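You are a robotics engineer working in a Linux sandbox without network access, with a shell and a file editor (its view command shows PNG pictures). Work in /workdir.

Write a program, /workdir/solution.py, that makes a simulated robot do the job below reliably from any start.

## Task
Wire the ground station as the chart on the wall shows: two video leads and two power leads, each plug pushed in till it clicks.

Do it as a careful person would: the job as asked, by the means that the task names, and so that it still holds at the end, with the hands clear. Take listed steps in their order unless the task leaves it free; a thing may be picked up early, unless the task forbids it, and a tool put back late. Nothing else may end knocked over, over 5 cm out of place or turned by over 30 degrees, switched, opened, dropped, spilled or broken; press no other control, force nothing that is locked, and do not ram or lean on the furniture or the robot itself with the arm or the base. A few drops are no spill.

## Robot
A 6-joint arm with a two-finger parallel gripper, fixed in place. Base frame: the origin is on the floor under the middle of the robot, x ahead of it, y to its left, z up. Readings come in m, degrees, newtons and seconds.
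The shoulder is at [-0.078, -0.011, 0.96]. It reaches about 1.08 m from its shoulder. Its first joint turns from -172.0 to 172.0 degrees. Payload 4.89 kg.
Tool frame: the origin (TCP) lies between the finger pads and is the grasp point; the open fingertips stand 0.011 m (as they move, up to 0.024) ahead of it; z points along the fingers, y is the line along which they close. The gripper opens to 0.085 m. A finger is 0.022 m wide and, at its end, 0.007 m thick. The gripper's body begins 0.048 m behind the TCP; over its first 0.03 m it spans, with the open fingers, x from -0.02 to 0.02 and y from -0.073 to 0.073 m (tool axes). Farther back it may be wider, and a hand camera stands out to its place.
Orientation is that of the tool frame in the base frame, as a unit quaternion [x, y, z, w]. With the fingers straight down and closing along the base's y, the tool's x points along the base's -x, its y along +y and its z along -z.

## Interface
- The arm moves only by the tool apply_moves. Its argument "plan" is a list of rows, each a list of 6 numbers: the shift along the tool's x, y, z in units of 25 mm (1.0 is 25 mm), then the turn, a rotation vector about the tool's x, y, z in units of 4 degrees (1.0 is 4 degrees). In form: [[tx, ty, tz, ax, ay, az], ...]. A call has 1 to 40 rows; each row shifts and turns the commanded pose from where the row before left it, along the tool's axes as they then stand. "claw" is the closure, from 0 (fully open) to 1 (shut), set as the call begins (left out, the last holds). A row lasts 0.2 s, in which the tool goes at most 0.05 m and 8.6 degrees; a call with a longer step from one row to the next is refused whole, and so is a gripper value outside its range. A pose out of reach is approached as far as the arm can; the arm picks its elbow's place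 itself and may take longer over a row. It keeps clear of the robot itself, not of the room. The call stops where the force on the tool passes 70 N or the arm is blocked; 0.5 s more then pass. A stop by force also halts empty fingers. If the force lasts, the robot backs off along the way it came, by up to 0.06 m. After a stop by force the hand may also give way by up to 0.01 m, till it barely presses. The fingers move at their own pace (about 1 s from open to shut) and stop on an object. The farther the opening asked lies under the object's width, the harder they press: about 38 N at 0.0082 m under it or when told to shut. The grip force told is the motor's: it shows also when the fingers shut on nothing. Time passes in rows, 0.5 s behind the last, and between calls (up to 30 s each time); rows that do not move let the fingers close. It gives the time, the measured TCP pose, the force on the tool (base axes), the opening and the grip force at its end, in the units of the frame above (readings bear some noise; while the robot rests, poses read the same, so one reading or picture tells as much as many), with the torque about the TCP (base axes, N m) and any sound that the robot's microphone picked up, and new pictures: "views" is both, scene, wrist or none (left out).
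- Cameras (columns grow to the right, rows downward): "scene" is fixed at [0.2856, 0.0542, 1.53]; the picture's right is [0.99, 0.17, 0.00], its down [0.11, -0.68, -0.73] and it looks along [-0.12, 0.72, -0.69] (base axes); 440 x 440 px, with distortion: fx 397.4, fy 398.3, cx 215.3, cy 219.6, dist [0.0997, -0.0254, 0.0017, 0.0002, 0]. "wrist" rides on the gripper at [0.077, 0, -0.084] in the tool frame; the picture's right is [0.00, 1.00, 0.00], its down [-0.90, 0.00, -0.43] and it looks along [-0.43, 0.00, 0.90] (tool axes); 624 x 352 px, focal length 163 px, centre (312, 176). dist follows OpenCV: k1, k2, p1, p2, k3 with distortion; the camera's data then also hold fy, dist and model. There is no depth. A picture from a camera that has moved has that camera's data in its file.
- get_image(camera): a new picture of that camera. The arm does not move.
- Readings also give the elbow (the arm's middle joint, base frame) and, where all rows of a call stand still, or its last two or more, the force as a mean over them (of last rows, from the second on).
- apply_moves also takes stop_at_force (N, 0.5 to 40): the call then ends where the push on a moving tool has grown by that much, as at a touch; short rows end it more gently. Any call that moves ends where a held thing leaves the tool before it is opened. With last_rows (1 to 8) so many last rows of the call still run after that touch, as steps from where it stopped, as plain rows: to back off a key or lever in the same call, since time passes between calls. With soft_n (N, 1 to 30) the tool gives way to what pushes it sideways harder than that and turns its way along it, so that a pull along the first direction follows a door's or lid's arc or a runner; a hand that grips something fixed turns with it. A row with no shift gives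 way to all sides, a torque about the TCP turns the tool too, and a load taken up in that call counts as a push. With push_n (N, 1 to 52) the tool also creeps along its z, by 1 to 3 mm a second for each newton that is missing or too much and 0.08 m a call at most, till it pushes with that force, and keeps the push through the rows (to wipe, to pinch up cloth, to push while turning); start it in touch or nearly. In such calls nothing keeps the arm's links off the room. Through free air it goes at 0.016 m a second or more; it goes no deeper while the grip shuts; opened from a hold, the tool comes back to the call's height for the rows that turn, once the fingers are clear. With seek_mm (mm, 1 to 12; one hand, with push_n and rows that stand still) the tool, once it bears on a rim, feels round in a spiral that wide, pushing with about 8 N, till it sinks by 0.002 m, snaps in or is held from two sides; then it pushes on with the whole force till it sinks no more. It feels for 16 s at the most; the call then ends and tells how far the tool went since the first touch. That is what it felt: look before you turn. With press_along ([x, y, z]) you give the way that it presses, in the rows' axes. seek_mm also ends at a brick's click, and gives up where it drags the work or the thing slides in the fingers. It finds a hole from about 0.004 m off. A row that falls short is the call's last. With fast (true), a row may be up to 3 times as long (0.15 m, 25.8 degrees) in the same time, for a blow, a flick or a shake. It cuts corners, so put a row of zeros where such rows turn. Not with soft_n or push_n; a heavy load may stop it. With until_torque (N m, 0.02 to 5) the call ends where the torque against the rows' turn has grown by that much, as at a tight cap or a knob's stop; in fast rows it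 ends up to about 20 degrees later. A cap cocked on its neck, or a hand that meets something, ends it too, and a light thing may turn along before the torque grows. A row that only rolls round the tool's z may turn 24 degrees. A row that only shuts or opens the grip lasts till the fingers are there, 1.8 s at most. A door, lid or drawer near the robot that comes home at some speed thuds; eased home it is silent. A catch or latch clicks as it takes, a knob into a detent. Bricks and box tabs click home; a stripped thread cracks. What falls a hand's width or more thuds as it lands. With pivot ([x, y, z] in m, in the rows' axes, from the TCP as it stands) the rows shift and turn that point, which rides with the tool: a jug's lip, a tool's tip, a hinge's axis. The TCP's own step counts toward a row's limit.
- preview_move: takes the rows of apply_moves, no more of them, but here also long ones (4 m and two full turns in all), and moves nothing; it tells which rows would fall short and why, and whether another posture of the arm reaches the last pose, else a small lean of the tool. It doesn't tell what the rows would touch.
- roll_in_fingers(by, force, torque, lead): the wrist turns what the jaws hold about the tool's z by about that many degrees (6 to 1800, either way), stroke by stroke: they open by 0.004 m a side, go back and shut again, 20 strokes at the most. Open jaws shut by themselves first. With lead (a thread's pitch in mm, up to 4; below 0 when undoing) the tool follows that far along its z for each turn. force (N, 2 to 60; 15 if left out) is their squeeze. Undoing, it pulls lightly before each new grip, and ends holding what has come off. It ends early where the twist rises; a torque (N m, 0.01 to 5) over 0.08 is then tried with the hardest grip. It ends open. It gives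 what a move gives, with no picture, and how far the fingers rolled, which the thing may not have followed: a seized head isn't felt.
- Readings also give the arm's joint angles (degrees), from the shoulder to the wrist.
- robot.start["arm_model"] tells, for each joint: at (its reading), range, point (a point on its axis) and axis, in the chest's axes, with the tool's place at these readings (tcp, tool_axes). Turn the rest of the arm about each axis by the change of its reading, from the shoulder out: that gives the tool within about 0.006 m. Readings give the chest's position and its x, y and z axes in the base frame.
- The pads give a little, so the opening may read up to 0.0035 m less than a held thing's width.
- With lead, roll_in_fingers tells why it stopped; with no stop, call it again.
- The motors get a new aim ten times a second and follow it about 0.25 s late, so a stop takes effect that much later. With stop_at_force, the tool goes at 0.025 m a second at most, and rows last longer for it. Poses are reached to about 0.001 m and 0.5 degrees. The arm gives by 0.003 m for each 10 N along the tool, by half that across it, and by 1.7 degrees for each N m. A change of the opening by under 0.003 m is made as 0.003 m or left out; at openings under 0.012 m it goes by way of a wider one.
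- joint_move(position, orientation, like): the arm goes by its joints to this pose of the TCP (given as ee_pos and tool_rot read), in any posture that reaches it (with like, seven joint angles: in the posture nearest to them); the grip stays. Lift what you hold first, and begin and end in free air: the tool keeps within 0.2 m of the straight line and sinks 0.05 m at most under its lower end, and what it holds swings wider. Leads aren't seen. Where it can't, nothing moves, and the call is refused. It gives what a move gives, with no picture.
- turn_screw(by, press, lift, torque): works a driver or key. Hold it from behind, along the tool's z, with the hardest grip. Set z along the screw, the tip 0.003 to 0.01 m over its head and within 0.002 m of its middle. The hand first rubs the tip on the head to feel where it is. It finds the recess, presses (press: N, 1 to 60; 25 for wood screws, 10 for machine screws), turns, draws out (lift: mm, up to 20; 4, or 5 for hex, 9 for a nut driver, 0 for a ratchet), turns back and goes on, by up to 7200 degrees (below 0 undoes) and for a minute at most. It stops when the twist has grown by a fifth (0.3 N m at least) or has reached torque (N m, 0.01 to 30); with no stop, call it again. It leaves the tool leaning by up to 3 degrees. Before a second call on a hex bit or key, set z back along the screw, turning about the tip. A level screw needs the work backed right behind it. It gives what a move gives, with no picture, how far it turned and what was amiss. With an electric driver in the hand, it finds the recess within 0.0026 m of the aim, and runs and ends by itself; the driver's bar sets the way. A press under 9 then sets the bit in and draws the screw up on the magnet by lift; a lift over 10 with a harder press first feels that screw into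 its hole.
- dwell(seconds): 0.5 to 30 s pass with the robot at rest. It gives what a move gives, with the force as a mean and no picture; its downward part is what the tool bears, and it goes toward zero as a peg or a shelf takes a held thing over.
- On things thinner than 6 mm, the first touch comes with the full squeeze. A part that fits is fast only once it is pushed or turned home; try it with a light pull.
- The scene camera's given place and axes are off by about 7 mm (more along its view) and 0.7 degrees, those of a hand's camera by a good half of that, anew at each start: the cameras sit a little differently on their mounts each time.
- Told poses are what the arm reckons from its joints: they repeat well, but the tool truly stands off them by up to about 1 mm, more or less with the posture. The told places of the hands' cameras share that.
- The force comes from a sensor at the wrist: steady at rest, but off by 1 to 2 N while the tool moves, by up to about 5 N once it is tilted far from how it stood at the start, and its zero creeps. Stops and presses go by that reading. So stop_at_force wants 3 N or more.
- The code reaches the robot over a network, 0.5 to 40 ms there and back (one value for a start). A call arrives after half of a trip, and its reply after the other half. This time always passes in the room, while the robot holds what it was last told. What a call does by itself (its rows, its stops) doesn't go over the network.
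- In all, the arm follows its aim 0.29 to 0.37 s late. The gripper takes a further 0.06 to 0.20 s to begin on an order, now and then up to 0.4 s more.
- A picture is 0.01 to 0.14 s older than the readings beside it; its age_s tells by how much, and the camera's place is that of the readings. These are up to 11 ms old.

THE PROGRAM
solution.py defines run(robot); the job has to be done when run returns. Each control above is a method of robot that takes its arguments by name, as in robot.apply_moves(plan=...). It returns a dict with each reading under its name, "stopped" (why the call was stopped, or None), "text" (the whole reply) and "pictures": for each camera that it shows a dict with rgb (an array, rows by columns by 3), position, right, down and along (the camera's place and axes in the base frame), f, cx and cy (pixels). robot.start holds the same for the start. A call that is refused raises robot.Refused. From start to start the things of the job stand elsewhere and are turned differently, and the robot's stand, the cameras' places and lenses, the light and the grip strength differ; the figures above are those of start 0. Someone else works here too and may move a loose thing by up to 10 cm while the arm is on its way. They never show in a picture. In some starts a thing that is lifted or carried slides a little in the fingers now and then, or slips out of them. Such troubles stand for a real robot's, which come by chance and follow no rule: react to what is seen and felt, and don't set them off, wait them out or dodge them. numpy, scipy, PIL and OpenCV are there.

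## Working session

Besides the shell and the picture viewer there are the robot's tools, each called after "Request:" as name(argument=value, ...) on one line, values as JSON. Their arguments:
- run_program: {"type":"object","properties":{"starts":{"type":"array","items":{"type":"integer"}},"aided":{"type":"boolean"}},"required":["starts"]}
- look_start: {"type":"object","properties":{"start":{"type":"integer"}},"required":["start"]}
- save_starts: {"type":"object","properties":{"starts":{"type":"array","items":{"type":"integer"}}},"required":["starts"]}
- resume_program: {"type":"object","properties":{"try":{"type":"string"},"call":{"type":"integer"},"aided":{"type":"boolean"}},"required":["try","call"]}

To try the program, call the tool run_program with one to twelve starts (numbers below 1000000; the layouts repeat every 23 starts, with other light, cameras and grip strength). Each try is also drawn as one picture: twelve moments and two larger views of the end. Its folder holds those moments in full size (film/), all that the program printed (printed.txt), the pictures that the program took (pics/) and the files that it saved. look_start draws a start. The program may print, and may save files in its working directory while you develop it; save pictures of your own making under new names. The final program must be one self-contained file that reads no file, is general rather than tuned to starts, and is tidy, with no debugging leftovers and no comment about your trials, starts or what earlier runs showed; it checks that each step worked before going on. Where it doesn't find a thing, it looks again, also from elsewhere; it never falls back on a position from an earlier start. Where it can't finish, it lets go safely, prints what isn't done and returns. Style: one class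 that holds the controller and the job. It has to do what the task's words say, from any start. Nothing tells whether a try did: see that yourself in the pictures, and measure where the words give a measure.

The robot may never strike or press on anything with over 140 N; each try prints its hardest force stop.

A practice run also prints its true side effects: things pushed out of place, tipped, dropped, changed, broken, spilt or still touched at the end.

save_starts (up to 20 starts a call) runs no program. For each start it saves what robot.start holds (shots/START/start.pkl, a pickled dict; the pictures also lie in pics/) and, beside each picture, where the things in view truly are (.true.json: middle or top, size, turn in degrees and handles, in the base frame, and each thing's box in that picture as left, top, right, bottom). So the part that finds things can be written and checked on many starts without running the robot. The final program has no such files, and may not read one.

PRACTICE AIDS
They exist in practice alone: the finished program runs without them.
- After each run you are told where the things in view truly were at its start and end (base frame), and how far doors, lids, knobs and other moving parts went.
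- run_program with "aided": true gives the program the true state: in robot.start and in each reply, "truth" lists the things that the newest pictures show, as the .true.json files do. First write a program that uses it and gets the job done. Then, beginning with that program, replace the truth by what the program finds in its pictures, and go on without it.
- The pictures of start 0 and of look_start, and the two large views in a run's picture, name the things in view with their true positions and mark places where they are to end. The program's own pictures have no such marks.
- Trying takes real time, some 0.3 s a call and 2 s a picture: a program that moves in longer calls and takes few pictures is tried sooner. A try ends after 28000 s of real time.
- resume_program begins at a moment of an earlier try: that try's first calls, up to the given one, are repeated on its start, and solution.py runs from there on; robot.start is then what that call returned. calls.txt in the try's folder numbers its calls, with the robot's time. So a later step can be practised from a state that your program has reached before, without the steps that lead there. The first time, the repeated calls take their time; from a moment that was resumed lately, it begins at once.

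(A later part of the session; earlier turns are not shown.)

```bash
cd /workdir; ls; ls dev runs v | head -100; cat dev/base.py; cat dev/util.py; cat dev/ba0.py
```

```text
dev
pics
runs
shots
solution.py
start0
v
dev:
ba0.py
base.py
e1.py
e2.py
e3.py
e4.py
mont.py
st.pkl
t1.py
t2.py
t3.py
t4.py
util.py

runs:
002_start1
004_start4
005_start4
006_start4
007_start4

v:
a.png
b.png
c.png
m0.png
m1.png
import numpy as np, pickle, cv2, os, time
from scipy.spatial.transform import Rotation as Rot
class Base:
    def __init__(s, robot):
        s.r=robot; s.take(robot.start); s.cp=s.p.copy(); s.cR=s.R.copy(); s.log=[]
    def take(s,o):
        s.o=o; s.p=np.array(o['ee_pos'],float); s.R=Rot.from_quat(o['tool_rot']).as_matrix(); return o
    def rows(s,p,R,step=0.03,ang=7,p0=None,R0=None):
        p0=s.cp if p0 is None else p0; R0=s.cR if R0 is None else R0
        rv=Rot.from_matrix(R0.T@R).as_rotvec()
        n=int(max(1,np.ceil(np.linalg.norm(p-p0)/step),np.ceil(np.degrees(np.linalg.norm(rv))/ang)))
        out=[]
        for k in range(n):
            Rk=R0@Rot.from_rotvec(rv*k/n).as_matrix()
            out.append([*(Rk.T@(p-p0)/n/0.025),*(np.degrees(rv)/n/4)])
        return [[float(x) for x in r] for r in out]
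    def go(s,p,R=None,step=0.03,ang=7,still=0,**kw):
        R=s.cR if R is None else R; p=np.array(p,float)
        o=s.take(s.r.apply_moves(plan=s.rows(p,R,step,ang)+[[0]*6]*still,**kw))
        s.cp,s.cR=p.copy(),R.copy()
        if o['stopped']: s.cp,s.cR=s.p.copy(),s.R.copy()
        print('go',np.round(p,4),'err mm',np.round((s.p-p)*1000,1),'deg',np.round(np.degrees(Rot.from_matrix(s.R@R.T).as_rotvec()),2),'F',o['force'],'w',o['gripper_width'],o['finger_force'],o['stopped'],o.get('sound'),o['joint angles'],o['clock'])
        s.log.append(o)
        return o
    def save(s,name='log.pkl'):
        pickle.dump([dict(o) for o in s.log],open(name,'wb'))
def tool(yaw,tilt):
    n=np.array([np.cos(np.radians(yaw)),np.sin(np.radians(yaw)),0]); t=np.radians(tilt)
    z=n*np.sin(t)+np.array([0,0,-1])*np.cos(t); x=-n*np.cos(t)+np.array([0,0,-1])*np.sin(t)
    return np.column_stack([x,np.cross(z,x),z])
import numpy as np, cv2, pickle, json
def ray(p,uv):
    uv=np.atleast_2d(np.array(uv,float))
    K=np.array([[p['f'],0,p['cx']],[0,p.get('fy',p['f']),p['cy']],[0,0,1]])
    n=cv2.undistortPoints(uv[:,None,:],K,np.array(p.get('dist',np.zeros(5)),float))[:,0]
    return n[:,:1]*np.array(p['right'])+n[:,1:]*np.array(p['down'])+np.array(p['along'])
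def onz(p,uv,z):
    d=ray(p,uv); o=np.array(p['position'])
    return o+d*((z-o[2])/d[:,2:])
import sys; sys.path.insert(0,'dev')
from util import *
from scipy.spatial.transform import Rotation as Rot
from scipy.optimize import least_squares
from scipy.ndimage import map_coordinates
np.set_printoptions(suppress=True,linewidth=200,precision=4)
Z=np.array([0,0,1.])
def cam(p,m):
    C=np.column_stack([p['right'],p['down'],p['along']]); C=Rot.from_matrix(C).as_matrix()
    return np.array(p['position'])+C@m[:3], C@Rot.from_rotvec(m[3:6]).as_matrix(), p['f']*(1+(m[6] if len(m)>6 else 0))
def proj(c,X):
    q=(X-c[0])@c[1]; return q[...,:2]/q[...,2:]*c[2]+[311.5,175.5]
def samp(img,uv):
    return np.stack([map_coordinates(img[...,k],[uv[...,1],uv[...,0]],order=1,mode='nearest') for k in range(3)],-1)
def ring(img,c,X,u,search=0.012,R0=0.0092):
    g=np.arange(-search-0.016,search+0.016,0.0005)
    P=X+g[None,:,None]*u+g[:,None,None]*Z
    uv=proj(c,P)
    if uv[...,0].min()<-20 or uv[...,0].max()>644 or uv[...,1].min()<0 or uv[...,1].max()>352: return None
    I=samp(img,uv); L=(I[...,1]).astype(np.float32)
    t=np.arange(-26,27)*0.0005; r=np.hypot(*np.meshgrid(t,t))
    T=cv2.GaussianBlur(((r<R0)&(r>0.003)).astype(np.float32),(0,0),1.5)
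    M=cv2.matchTemplate(L,T,cv2.TM_CCOEFF_NORMED); _,sc,_,(i,j)=cv2.minMaxLoc(M)
    if sc<0.75: return None
    X=X+g[i+26]*u+g[j+26]*Z
    a=np.linspace(0,2*np.pi,48,endpoint=False); rr=np.arange(0.006,0.0135,0.0001)
    for it in range(2):
        D=np.cos(a)[:,None]*u+np.sin(a)[:,None]*Z
        I=samp(img,proj(c,X+D[:,None]*rr[None,:,None]))[...,1]
        hi=I[:,:8].mean(1); lo=I[:,-8:].mean(1)
        e=rr[0]+np.clip((I-lo[:,None])/(hi-lo)[:,None],0,1).sum(1)*0.0001
        A=np.column_stack([np.ones(48),np.cos(a),np.sin(a),np.cos(2*a),np.sin(2*a)])
        w=np.linalg.lstsq(A,e,rcond=None)[0]; res=e-A@w
        X=X+w[1]*u+w[2]*Z
    if res.std()>0.00015: return None
    return proj(c,X),w[0],res.std(),sc
if __name__=='__main__':
    L=pickle.load(open('runs/004_start4/log.pkl','rb'))
    S=np.array([[0.12534891,0.92715474,0.785],[0.16325569,0.88899893,0.785],[0.21562171,0.83517113,0.785],[0.25347081,0.79728294,0.785],[0.30620764,0.74346427,0.785],[0.34372494,0.70458466,0.785],[0.40376441,0.6436898,0.785],[0.44083696,0.60516195,0.785]])
    m=np.array([-.0028,-.0027,.0018,0,0,0,0])
    S[::2]=[[0.1256,0.8907,0.7858],[0.2139,0.802,0.7859],[0.3023,0.7134,0.786],[0.3976,0.6179,0.786]]; S[1::2]=S[::2]+np.array([.707,-.708,0])*0.052
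    for it in range(3):
        u=(S[6]-S[0])*[1,1,0]; u/=np.linalg.norm(u); obs=[]; S0=S.copy()
        for k,o in enumerate(L):
            p=o['pictures']['wrist']; c=cam(p,m); img=p['rgb'].astype(np.float32)
            for i in range(8):
                r=ring(img,c,S[i],u,0.006 if it==0 else 0.004)
                if r: obs.append((k,i,*r))
        def f(x):
            return np.concatenate([proj(cam(L[k]['pictures']['wrist'],x[:7]),x[7:].reshape(8,3)[i])-uv for k,i,uv,*_ in obs]+[(x[7:]-S0.ravel())*3,x[:7]/[.004,.004,.004,.007,.007,.007,0.01]*0.15])
        r=least_squares(f,np.r_[m,S.ravel()],loss='soft_l1',f_scale=0.3,x_scale=0.01); m=r.x[:7]; S=r.x[7:].reshape(8,3)
        print(len(obs),r.fun.std(),m[:3]*1000,np.degrees(m[3:6]),m[6]); 
    cov=np.linalg.inv(r.jac.T@r.jac)*r.fun.var(); print(np.sqrt(np.diag(cov))[:10]*1000)
    print(S); u=(S[7]-S[0])/np.linalg.norm(S[7]-S[0]); n=np.cross(Z,u); print((S-S[0])@u*1000,(S-S[0])@n*1000, np.degrees(np.arctan2(n[1],n[0])))
    for o,e in zip(obs,r.fun[:-31].reshape(-1,2)): print(o[0],o[1],e.round(2),round(o[3]*1000,2),round(o[4]*1000,3),round(o[5],2))
```

```bash
cd /workdir; cat dev/t3.py; cat dev/t4.py; cat dev/e4.py; cat dev/mont.py; cat shots/0/pics/*wrist*.true.json | head -150
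```

```text
from ba0 import *
from scipy.optimize import minimize
def P(p,X):
    C=np.column_stack([p['right'],p['down'],p['along']]); q=(X-p['position'])@C; n=q[...,:2]/q[...,2:]
    k=p.get('dist',np.zeros(5)); x,y=n[...,0],n[...,1]; r=x*x+y*y; g=1+k[0]*r+k[1]*r*r+k[4]*r**3
    return np.stack([(x*g+2*k[2]*x*y+k[3]*(r+2*x*x))*p['f']+p['cx']-.5,(y*g+k[2]*(r+2*y*y)+2*k[3]*x*y)*p.get('fy',p['f'])+p['cy']-.5],-1)
def classes(rgb):
    I=cv2.GaussianBlur(rgb.astype(np.float32),(0,0),0.7)+6; r,g,b=np.log(I).transpose(2,0,1)
    ramp=lambda x,a,b:np.clip((x-a)/(b-a),0,1)
    blue=ramp(b-r,0.25,0.5)*ramp(b-g,0.05,0.2)
    orange=ramp(r-g,0.55,0.7)*ramp(g-b,0.3,0.55)*ramp(r,np.log(60),np.log(90))
    dark=ramp(-np.maximum(r,b),-np.log(75),-np.log(50))*ramp(-abs(r-b),-0.6,-0.4)
    return np.dstack([blue,orange,dark])
if __name__=='__main__':
    ims=[]
    for s in list(range(0,40,3))[:12]:
        d=pickle.load(open(f'shots/{s}/start.pkl','rb')); c=classes(d['pictures']['scene']['rgb'])
        ims.append((c*255).astype(np.uint8)[...,[0,2,1]])
    cv2.imwrite('v/a.png',np.vstack([np.hstack(ims[i:i+4]) for i in (0,4,8)]))
from t3 import *
import itertools
def frame(x):
    n=np.array([np.cos(x[3]),np.sin(x[3]),0]); return np.array([np.cross(n,Z),n,Z])
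def box(s0,s1,n0,n1,z0,z1): return np.array(list(itertools.product((s0,s1),(n0,n1),(z0,z1))))
BOX=[box(-.026,.078,0,.072,.014,.082),box(.099,.203,0,.072,.014,.082),box(.224,.328,0,.072,.014,.090),box(.359,.463,0,.072,.014,.082),np.array([[s,n,z] for s in(.35,.472) for n,z in((.06,.082),(.08,.17))])]
def render(p,x):
    F=frame(x); lab=np.zeros(p['rgb'].shape[:2],np.uint8)
    W=[b@F+x[:3] for b in BOX]
    for k in sorted(range(5),key=lambda k:-abs((W[k].mean(0)-p['position'])@F[0])+0.001*k):
        cv2.fillConvexPoly(lab,cv2.convexHull(np.round(P(p,W[k])*16).astype(np.int32)),(1,4,2,3,3)[k],shift=4)
    return lab
def find(p):
    c=classes(p['rgb']); blobs=[]
    for k in (0,1):
        m=cv2.morphologyEx((c[...,k]>0.5).astype(np.uint8),cv2.MORPH_CLOSE,np.ones((7,7)))
        n,l,st,ce=cv2.connectedComponentsWithStats(m)
        blobs.append([ce[i] for i in np.argsort(-st[1:,4])[:3]+1 if st[i,4]>80])
    out=[]
    for a,b in itertools.product(*blobs):
        r=ray(p,[a+.5,b+.5]); 
        if (r[:,2]>-0.1).any(): continue
        r=r/-r[:,2:]; h=0.25/np.linalg.norm(r[0]-r[1]); A,B=p['position']+r*h; u=(B-A)/.25; n=np.cross(Z,u)
        if n@A<0: continue
        x=np.r_[A-u*.026-n*.025-Z*.065,np.arctan2(n[1],n[0])]
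        def cost(x):
            lab=render(p,x); s=0
            for k in range(3):
                m=(lab==k+1).astype(np.uint8)
                if m.sum()<20: continue
                ring=cv2.dilate(m,np.ones((9,9)))>m
                s+=c[...,k][m>0].sum()/(m.sum()+c[...,k][ring].sum())
            return -s/3
        r=minimize(cost,x,method='Nelder-Mead',options=dict(initial_simplex=x+np.vstack([np.zeros(4),np.diag([.015,.015,.015,.05])]),maxfev=150))
        out.append((round(-r.fun,2),r.x,x))
    return sorted(out,key=lambda o:-o[0])
if __name__=='__main__':
  R={}
  for s in range(40):
    d=pickle.load(open(f'shots/{s}/start.pkl','rb')); o=find(d['pictures']['scene']); x=o[0][1]; R[s]=x
    print(s,[(a,round(b[2],3)) for a,b,_ in o],x[:3].round(3),np.degrees(x[3]).round(1),o[0][2][:3].round(3),np.degrees(o[0][2][3]).round(1))
  pickle.dump(R,open('dev/st.pkl','wb'))
Z=np.array([0,0,1.])
class B2(Base):
    def go(s,p,R=None,**kw):
        R=s.cR if R is None else R
        s.cp,s.cR=s.p.copy(),s.R.copy()
        return Base.go(s,p,R,**kw)
def run(robot):
    b=B2(robot)
    S0=np.array([0.1256,0.8906,0.786]); yaw=44.95; n=np.array([np.cos(np.radians(yaw)),np.sin(np.radians(yaw)),0]); u=np.cross(n,Z)
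    S=[S0+u*s/1000 for s in (0,52,125,177,250,302,385,437)]
    T=12
    def pick(c,py,video):
        R=tool(py,T); d=np.array([np.cos(np.radians(py)),np.sin(np.radians(py)),0]); c=np.array(c)
        c=c-(0.002 if video else 0)*d
        tip=c-0.002*d; tip[2]=0.74+0.001+0.011*np.sin(np.radians(T)); g=tip-R[:,2]*0.024
        b.go(g+Z*0.03,R,claw=0.7)
        b.go(g,R,step=0.01,still=1)
        b.go(g,R,claw=1)
        ih=b.R.T@(c+(0.028 if video else 0.024)*d-b.p); ih[1]=0
        b.go(g+Z*0.045,R,step=0.01)
        return ih
    def trial(ih,k,du,dz,pitch=0,deep=0.009):
        R=tool(yaw,T+pitch); h=S[k]-R@ih+(u*du+Z*dz)/1000
        b.go(h-n*0.005,R,step=0.015); b.go(h-n*0.004,R)
        e=(b.p+b.R@ih-S[k])*1000
        b.go(h+n*deep,R,step=0.002,stop_at_force=12); e2=(b.p+b.R@ih-S[k])*1000
        print('## off',du,dz,pitch,'true',round(e@u,1),round(e[2],1),'-> depth',round(e2@n,1),round(e2@u,1),round(e2[2],1),bool(b.o['stopped']),np.round(np.array([u,n,Z])@b.o['force'],1),b.o.get('heard'))
        b.go(b.p-n*(e2@n/1000+0.004),R,step=0.005)
    for c,py,video,k in [((0.198,0.732,0.7465),53,True,3),((0.234,0.623,0.7465),40,False,4)]:
        ih=pick(c,py,video)
        for du,dz,p in [(0,0,0),(0,1,0),(0,-1,0),(0,1.7,0),(0,-1.7,0),(0,2.5,0),(0,-2.5,0),(1.5,0,0),(-1.5,0,0),(2.5,0,0),(-2.5,0,0),(0,0,4),(0,0,-4),(0,0,8)]:
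            trial(ih,k,du,dz,p,0.008 if video else 0.006)
        R=tool(yaw,T); h=S[k]-R@ih+(u*1+Z*3.5)/1000
        b.go(h-n*0.004,R,step=0.015); b.go(h-n*0.002,R,views='wrist')
        o=b.take(robot.apply_moves(plan=[[0]*6]*5,push_n=25,seek_mm=5,press_along=[float(x) for x in b.R.T@n],views='wrist')); print(o['text']); e2=(b.p+b.R@ih-S[k])*1000; print('##',e2@n,e2@u,e2[2])
        b.go(b.p,R,claw=0.7,still=2)
        b.go(b.p+Z*0.06-n*0.02,R,views='wrist')
    b.save()
import sys
from PIL import Image, ImageDraw
def mont(files,out,cols=2,scale=1.5,crop=None):
    ims=[Image.open(f).convert('RGB') for f in files]
    if crop: ims=[i.crop(crop) for i in ims]
    ims=[i.resize((int(i.width*scale),int(i.height*scale)),Image.LANCZOS) for i in ims]
    w=max(i.width for i in ims); h=max(i.height for i in ims)
    M=Image.new('RGB',(w*cols,h*((len(ims)+cols-1)//cols)))
    for k,i in enumerate(ims):
        ImageDraw.Draw(i).text((3,3),files[k].split('/')[-1],fill=(255,0,255))
        M.paste(i,(w*(k%cols),h*(k//cols)))
    M.save(out)
if __name__=='__main__':
    crop=None
    a=sys.argv[1:]
    if a[3].startswith('crop='): crop=tuple(int(x) for x in a.pop(3)[5:].split(','))
    mont(a[3:],a[0],int(a[1]),float(a[2]),crop)
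{"time_s": 0.0, "things": [{"name": "yellow video lead", "centre": [0.272, 0.506, 0.743], "corners": [[0.208, 0.463, 0.742], [0.235, 0.439, 0.742], [0.351, 0.561, 0.746], [0.316, 0.591, 0.746]], "top_z": 0.746, "box": [280, 239, 326, 270]}, {"name": "yellow video plug", "centre": [0.332, 0.609, 0.746], "size": [0.013, 0.013, 0.052], "yaw": -41.0, "tilt": 90, "foot_top_z": [0.74, 0.753], "box": [326, 263, 337, 270]}, {"name": "yellow video plug", "centre": [0.366, 0.579, 0.746], "size": [0.013, 0.013, 0.052], "yaw": -41.0, "tilt": 90, "foot_top_z": [0.74, 0.753], "box": [316, 269, 328, 276]}, {"name": "white video lead", "centre": [0.042, 0.734, 0.743], "corners": [[-0.021, 0.697, 0.742], [0.137, 0.733, 0.746], [0.126, 0.778, 0.746], [-0.031, 0.738, 0.742]], "top_z": 0.746, "box": [368, 168, 393, 216]}, {"name": "white video plug", "centre": [0.15, 0.783, 0.746], "size": [0.013, 0.013, 0.052], "yaw": -77.0, "tilt": 90, "foot_top_z": [0.74, 0.753]}, {"name": "white video plug", "centre": [0.16, 0.738, 0.746], "size": [0.013, 0.013, 0.052], "yaw": -77.0, "tilt": 90, "foot_top_z": [0.74, 0.753]}, {"name": "red power lead", "centre": [0.114, 0.629, 0.743], "corners": [[0.046, 0.594, 0.742], [0.21, 0.626, 0.746], [0.2, 0.671, 0.746], [0.035, 0.63, 0.742]], "top_z": 0.746, "box": [328, 191, 353, 241]}, {"name": "red power plug", "centre": [0.222, 0.675, 0.746], "size": [0.013, 0.013, 0.048], "yaw": -78.0, "tilt": 90, "foot_top_z": [0.74, 0.753], "box": [351, 238, 356, 249]}, {"name": "red power plug", "centre": [0.231, 0.63, 0.746], "size": [0.013, 0.013, 0.048], "yaw": -78.0, "tilt": 90, "foot_top_z": [0.74, 0.753], "box": [336, 240, 342, 251]}, {"name": "green power lead", "centre": [-0.048, 0.815, 0.743], "corners": [[-0.102, 0.767, 0.742], [0.046, 0.832, 0.746], [0.027, 0.874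, 0.746], [-0.12, 0.805, 0.742]], "top_z": 0.746, "box": [403, 133, 435, 196]}, {"name": "green power plug", "centre": [0.046, 0.883, 0.746], "size": [0.013, 0.013, 0.048], "yaw": -66.0, "tilt": 90, "foot_top_z": [0.74, 0.753], "box": [432, 189, 440, 203]}, {"name": "green power plug", "centre": [0.065, 0.841, 0.746], "size": [0.013, 0.013, 0.048], "yaw": -66.0, "tilt": 90, "foot_top_z": [0.74, 0.753], "box": [415, 196, 422, 209]}]}
```

```bash
cd /workdir; python3 dev/mont.py v/a.png 2 1.5 start0/pics/000_scene.png start0/pics/000_wrist.png; ls runs/00*/pics | head -120; cat shots/4/pics/*scene*.true.json
```

```text
runs/002_start1/pics:
000_scene.json
000_scene.png
000_wrist.json
000_wrist.png

runs/004_start4/pics:
000_scene.json
000_scene.png
000_wrist.json
000_wrist.png
001_scene.json
001_scene.png
001_wrist.json
001_wrist.png
002_wrist.json
002_wrist.png
003_scene.json
003_scene.png
003_wrist.json
003_wrist.png
004_scene.json
004_scene.png
004_wrist.json
004_wrist.png
005_scene.json
005_scene.png
005_wrist.json
005_wrist.png
006_scene.json
006_scene.png
006_wrist.json
006_wrist.png
007_scene.json
007_scene.png
007_wrist.json
007_wrist.png
008_scene.json
008_scene.png
008_wrist.json
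008_wrist.png
009_scene.json
009_scene.png
009_wrist.json
009_wrist.png
010_scene.json
010_scene.png
010_wrist.json
010_wrist.png
011_scene.json
011_scene.png
011_wrist.json
011_wrist.png

runs/005_start4/pics:
000_scene.json
000_scene.png
000_wrist.json
000_wrist.png
006_wrist.json
006_wrist.png
008_wrist.json
008_wrist.png
009_wrist.json
009_wrist.png
010_scene.json
010_scene.png
010_wrist.json
010_wrist.png
011_scene.json
011_scene.png
011_wrist.json
011_wrist.png
012_wrist.json
012_wrist.png
018_wrist.json
018_wrist.png
024_wrist.json
024_wrist.png
030_wrist.json
030_wrist.png
037_wrist.json
037_wrist.png
040_scene.json
040_scene.png
040_wrist.json
040_wrist.png
041_scene.json
041_scene.png
041_wrist.json
041_wrist.png

runs/006_start4/pics:
000_scene.json
000_scene.png
000_wrist.json
000_wrist.png
001_scene.json
001_scene.png
001_wrist.json
001_wrist.png
002_wrist.json
002_wrist.png
004_wrist.json
004_wrist.png
008_scene.json
008_scene.png
008_wrist.json
008_wrist.png
010_wrist.json
010_wrist.png
015_scene.json
015_scene.png
015_wrist.json
015_wrist.png
016_wrist.json
016_wrist.png
019_wrist.json
019_wrist.png
024_wrist.json
{"time_s": 0.0, "things": [{"name": "yellow video lead", "centre": [0.197, 0.5, 0.743], "corners": [[0.133, 0.457, 0.742], [0.291, 0.513, 0.746], [0.274, 0.556, 0.746], [0.119, 0.491, 0.742]], "top_z": 0.746, "box": [162, 328, 249, 372]}, {"name": "yellow video plug", "centre": [0.296, 0.565, 0.746], "size": [0.013, 0.013, 0.052], "yaw": -68.0, "tilt": 90, "foot_top_z": [0.74, 0.753], "box": [238, 320, 260, 331]}, {"name": "yellow video plug", "centre": [0.314, 0.522, 0.746], "size": [0.013, 0.013, 0.052], "yaw": -68.0, "tilt": 90, "foot_top_z": [0.74, 0.753], "box": [248, 334, 271, 346]}, {"name": "white video lead", "centre": [0.11, 0.652, 0.743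], "corners": [[0.053, 0.605, 0.742], [0.086, 0.584, 0.742], [0.184, 0.712, 0.746], [0.147, 0.74, 0.746]], "top_z": 0.746, "box": [132, 275, 194, 326]}, {"name": "white video plug", "centre": [0.162, 0.759, 0.746], "size": [0.013, 0.013, 0.052], "yaw": -37.0, "tilt": 90, "foot_top_z": [0.74, 0.753], "box": [176, 263, 189, 276]}, {"name": "white video plug", "centre": [0.198, 0.732, 0.746], "size": [0.013, 0.013, 0.052], "yaw": -37.0, "tilt": 90, "foot_top_z": [0.74, 0.753], "box": [192, 270, 206, 284]}, {"name": "red power lead", "centre": [0.132, 0.566, 0.743], "corners": [[0.089, 0.503, 0.742], [0.218, 0.609, 0.746], [0.188, 0.644, 0.746], [0.062, 0.529, 0.742]], "top_z": 0.746, "box": [135, 301, 210, 354]}, {"name": "red power plug", "centre": [0.205, 0.658, 0.746], "size": [0.013, 0.013, 0.048], "yaw": -50.0, "tilt": 90, "foot_top_z": [0.74, 0.753], "box": [195, 292, 211, 303]}, {"name": "red power plug", "centre": [0.234, 0.623, 0.746], "size": [0.013, 0.013, 0.048], "yaw": -50.0, "tilt": 90, "foot_top_z": [0.74, 0.753], "box": [209, 301, 226, 314]}, {"name": "green power lead", "centre": [-0.007, 0.756, 0.743], "corners": [[-0.064, 0.712, 0.742], [0.088, 0.768, 0.746], [0.071, 0.811, 0.746], [-0.079, 0.751, 0.742]], "top_z": 0.746, "box": [76, 258, 151, 290]}, {"name": "green power plug", "centre": [0.091, 0.819, 0.746], "size": [0.013, 0.013, 0.048], "yaw": -69.0, "tilt": 90, "foot_top_z": [0.74, 0.753], "box": [144, 251, 163, 260]}, {"name": "green power plug", "centre": [0.108, 0.776, 0.746], "size": [0.013, 0.013, 0.048], "yaw": -69.0, "tilt": 90, "foot_top_z": [0.74, 0.753], "box": [151, 262, 170, 271]}]}
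```

View /workdir/v/a.png

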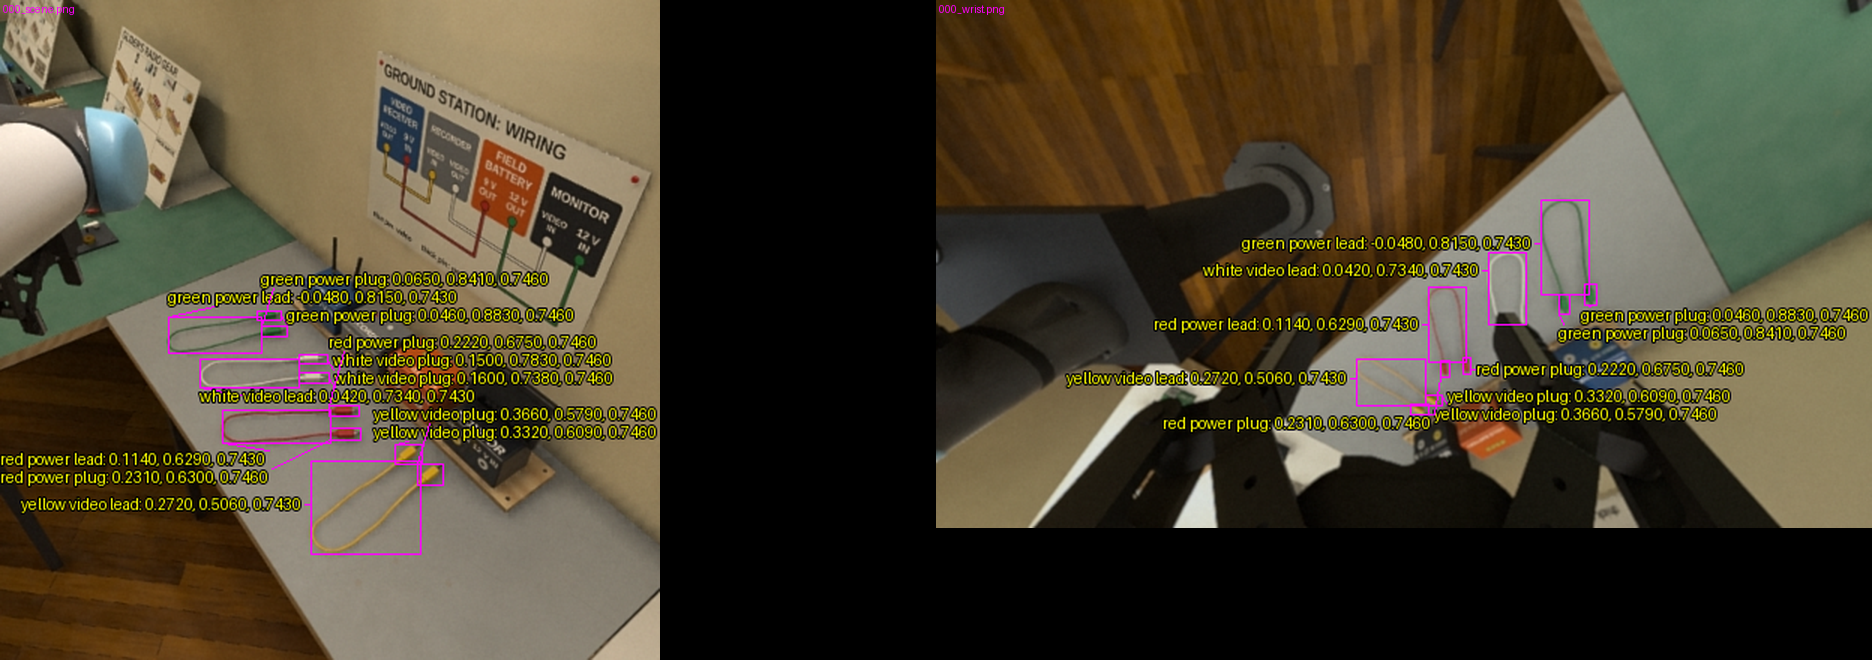

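```bash
cd /workdir; python3 dev/mont.py v/a.png 3 1 runs/004_start4/pics/0{01,02,03,04,05,06,07,08,09,10,11}_wrist.png; python3 dev/mont.py v/b.png 3 1 runs/005_start4/pics/0*_wrist.png;  python3 dev/mont.py v/c.png 3 1 runs/006_start4/pics/0*_wrist.png; cat dev/e1.py
```

```text
def run(robot):
    b=Base(robot); print(os.getcwd(), os.path.exists('/workdir/dev'))
    a=np.array([0.125,0.927,0.785]); e=np.array([0.441,0.605,0.785]); u=(e-a)/np.linalg.norm(e-a); n=np.array([-u[1],u[0],0]); yaw=np.degrees(np.arctan2(n[1],n[0]))
    Z=np.array([0,0,1.]); c=(a+e)/2
    b.go(c-n*0.15+Z*0.2,tool(yaw,0),views='both'); print(b.o['text'], b.o.keys())
    b.go(c-n*0.15+Z*0.1,tool(yaw,-15),views='wrist')
    b.go(c-n*0.12+Z*0.06,tool(yaw,25),views='both')
    for k,d in enumerate([0.027,0.155,0.282,0.42]):
        b.go(a+u*d-n*0.04+Z*0.01,tool(yaw,15),views='both')
    b.go(b.cp,claw=0.85,still=6,views='both')
    b.go(b.cp,claw=1,still=6,views='both')
    b.go(np.array([0.305,0.543,0.82]),tool(22,0),claw=0,views='both')
    b.go(np.array([0.305,0.543,0.78]),tool(22,0),claw=0,views='both')
    b.save()
```

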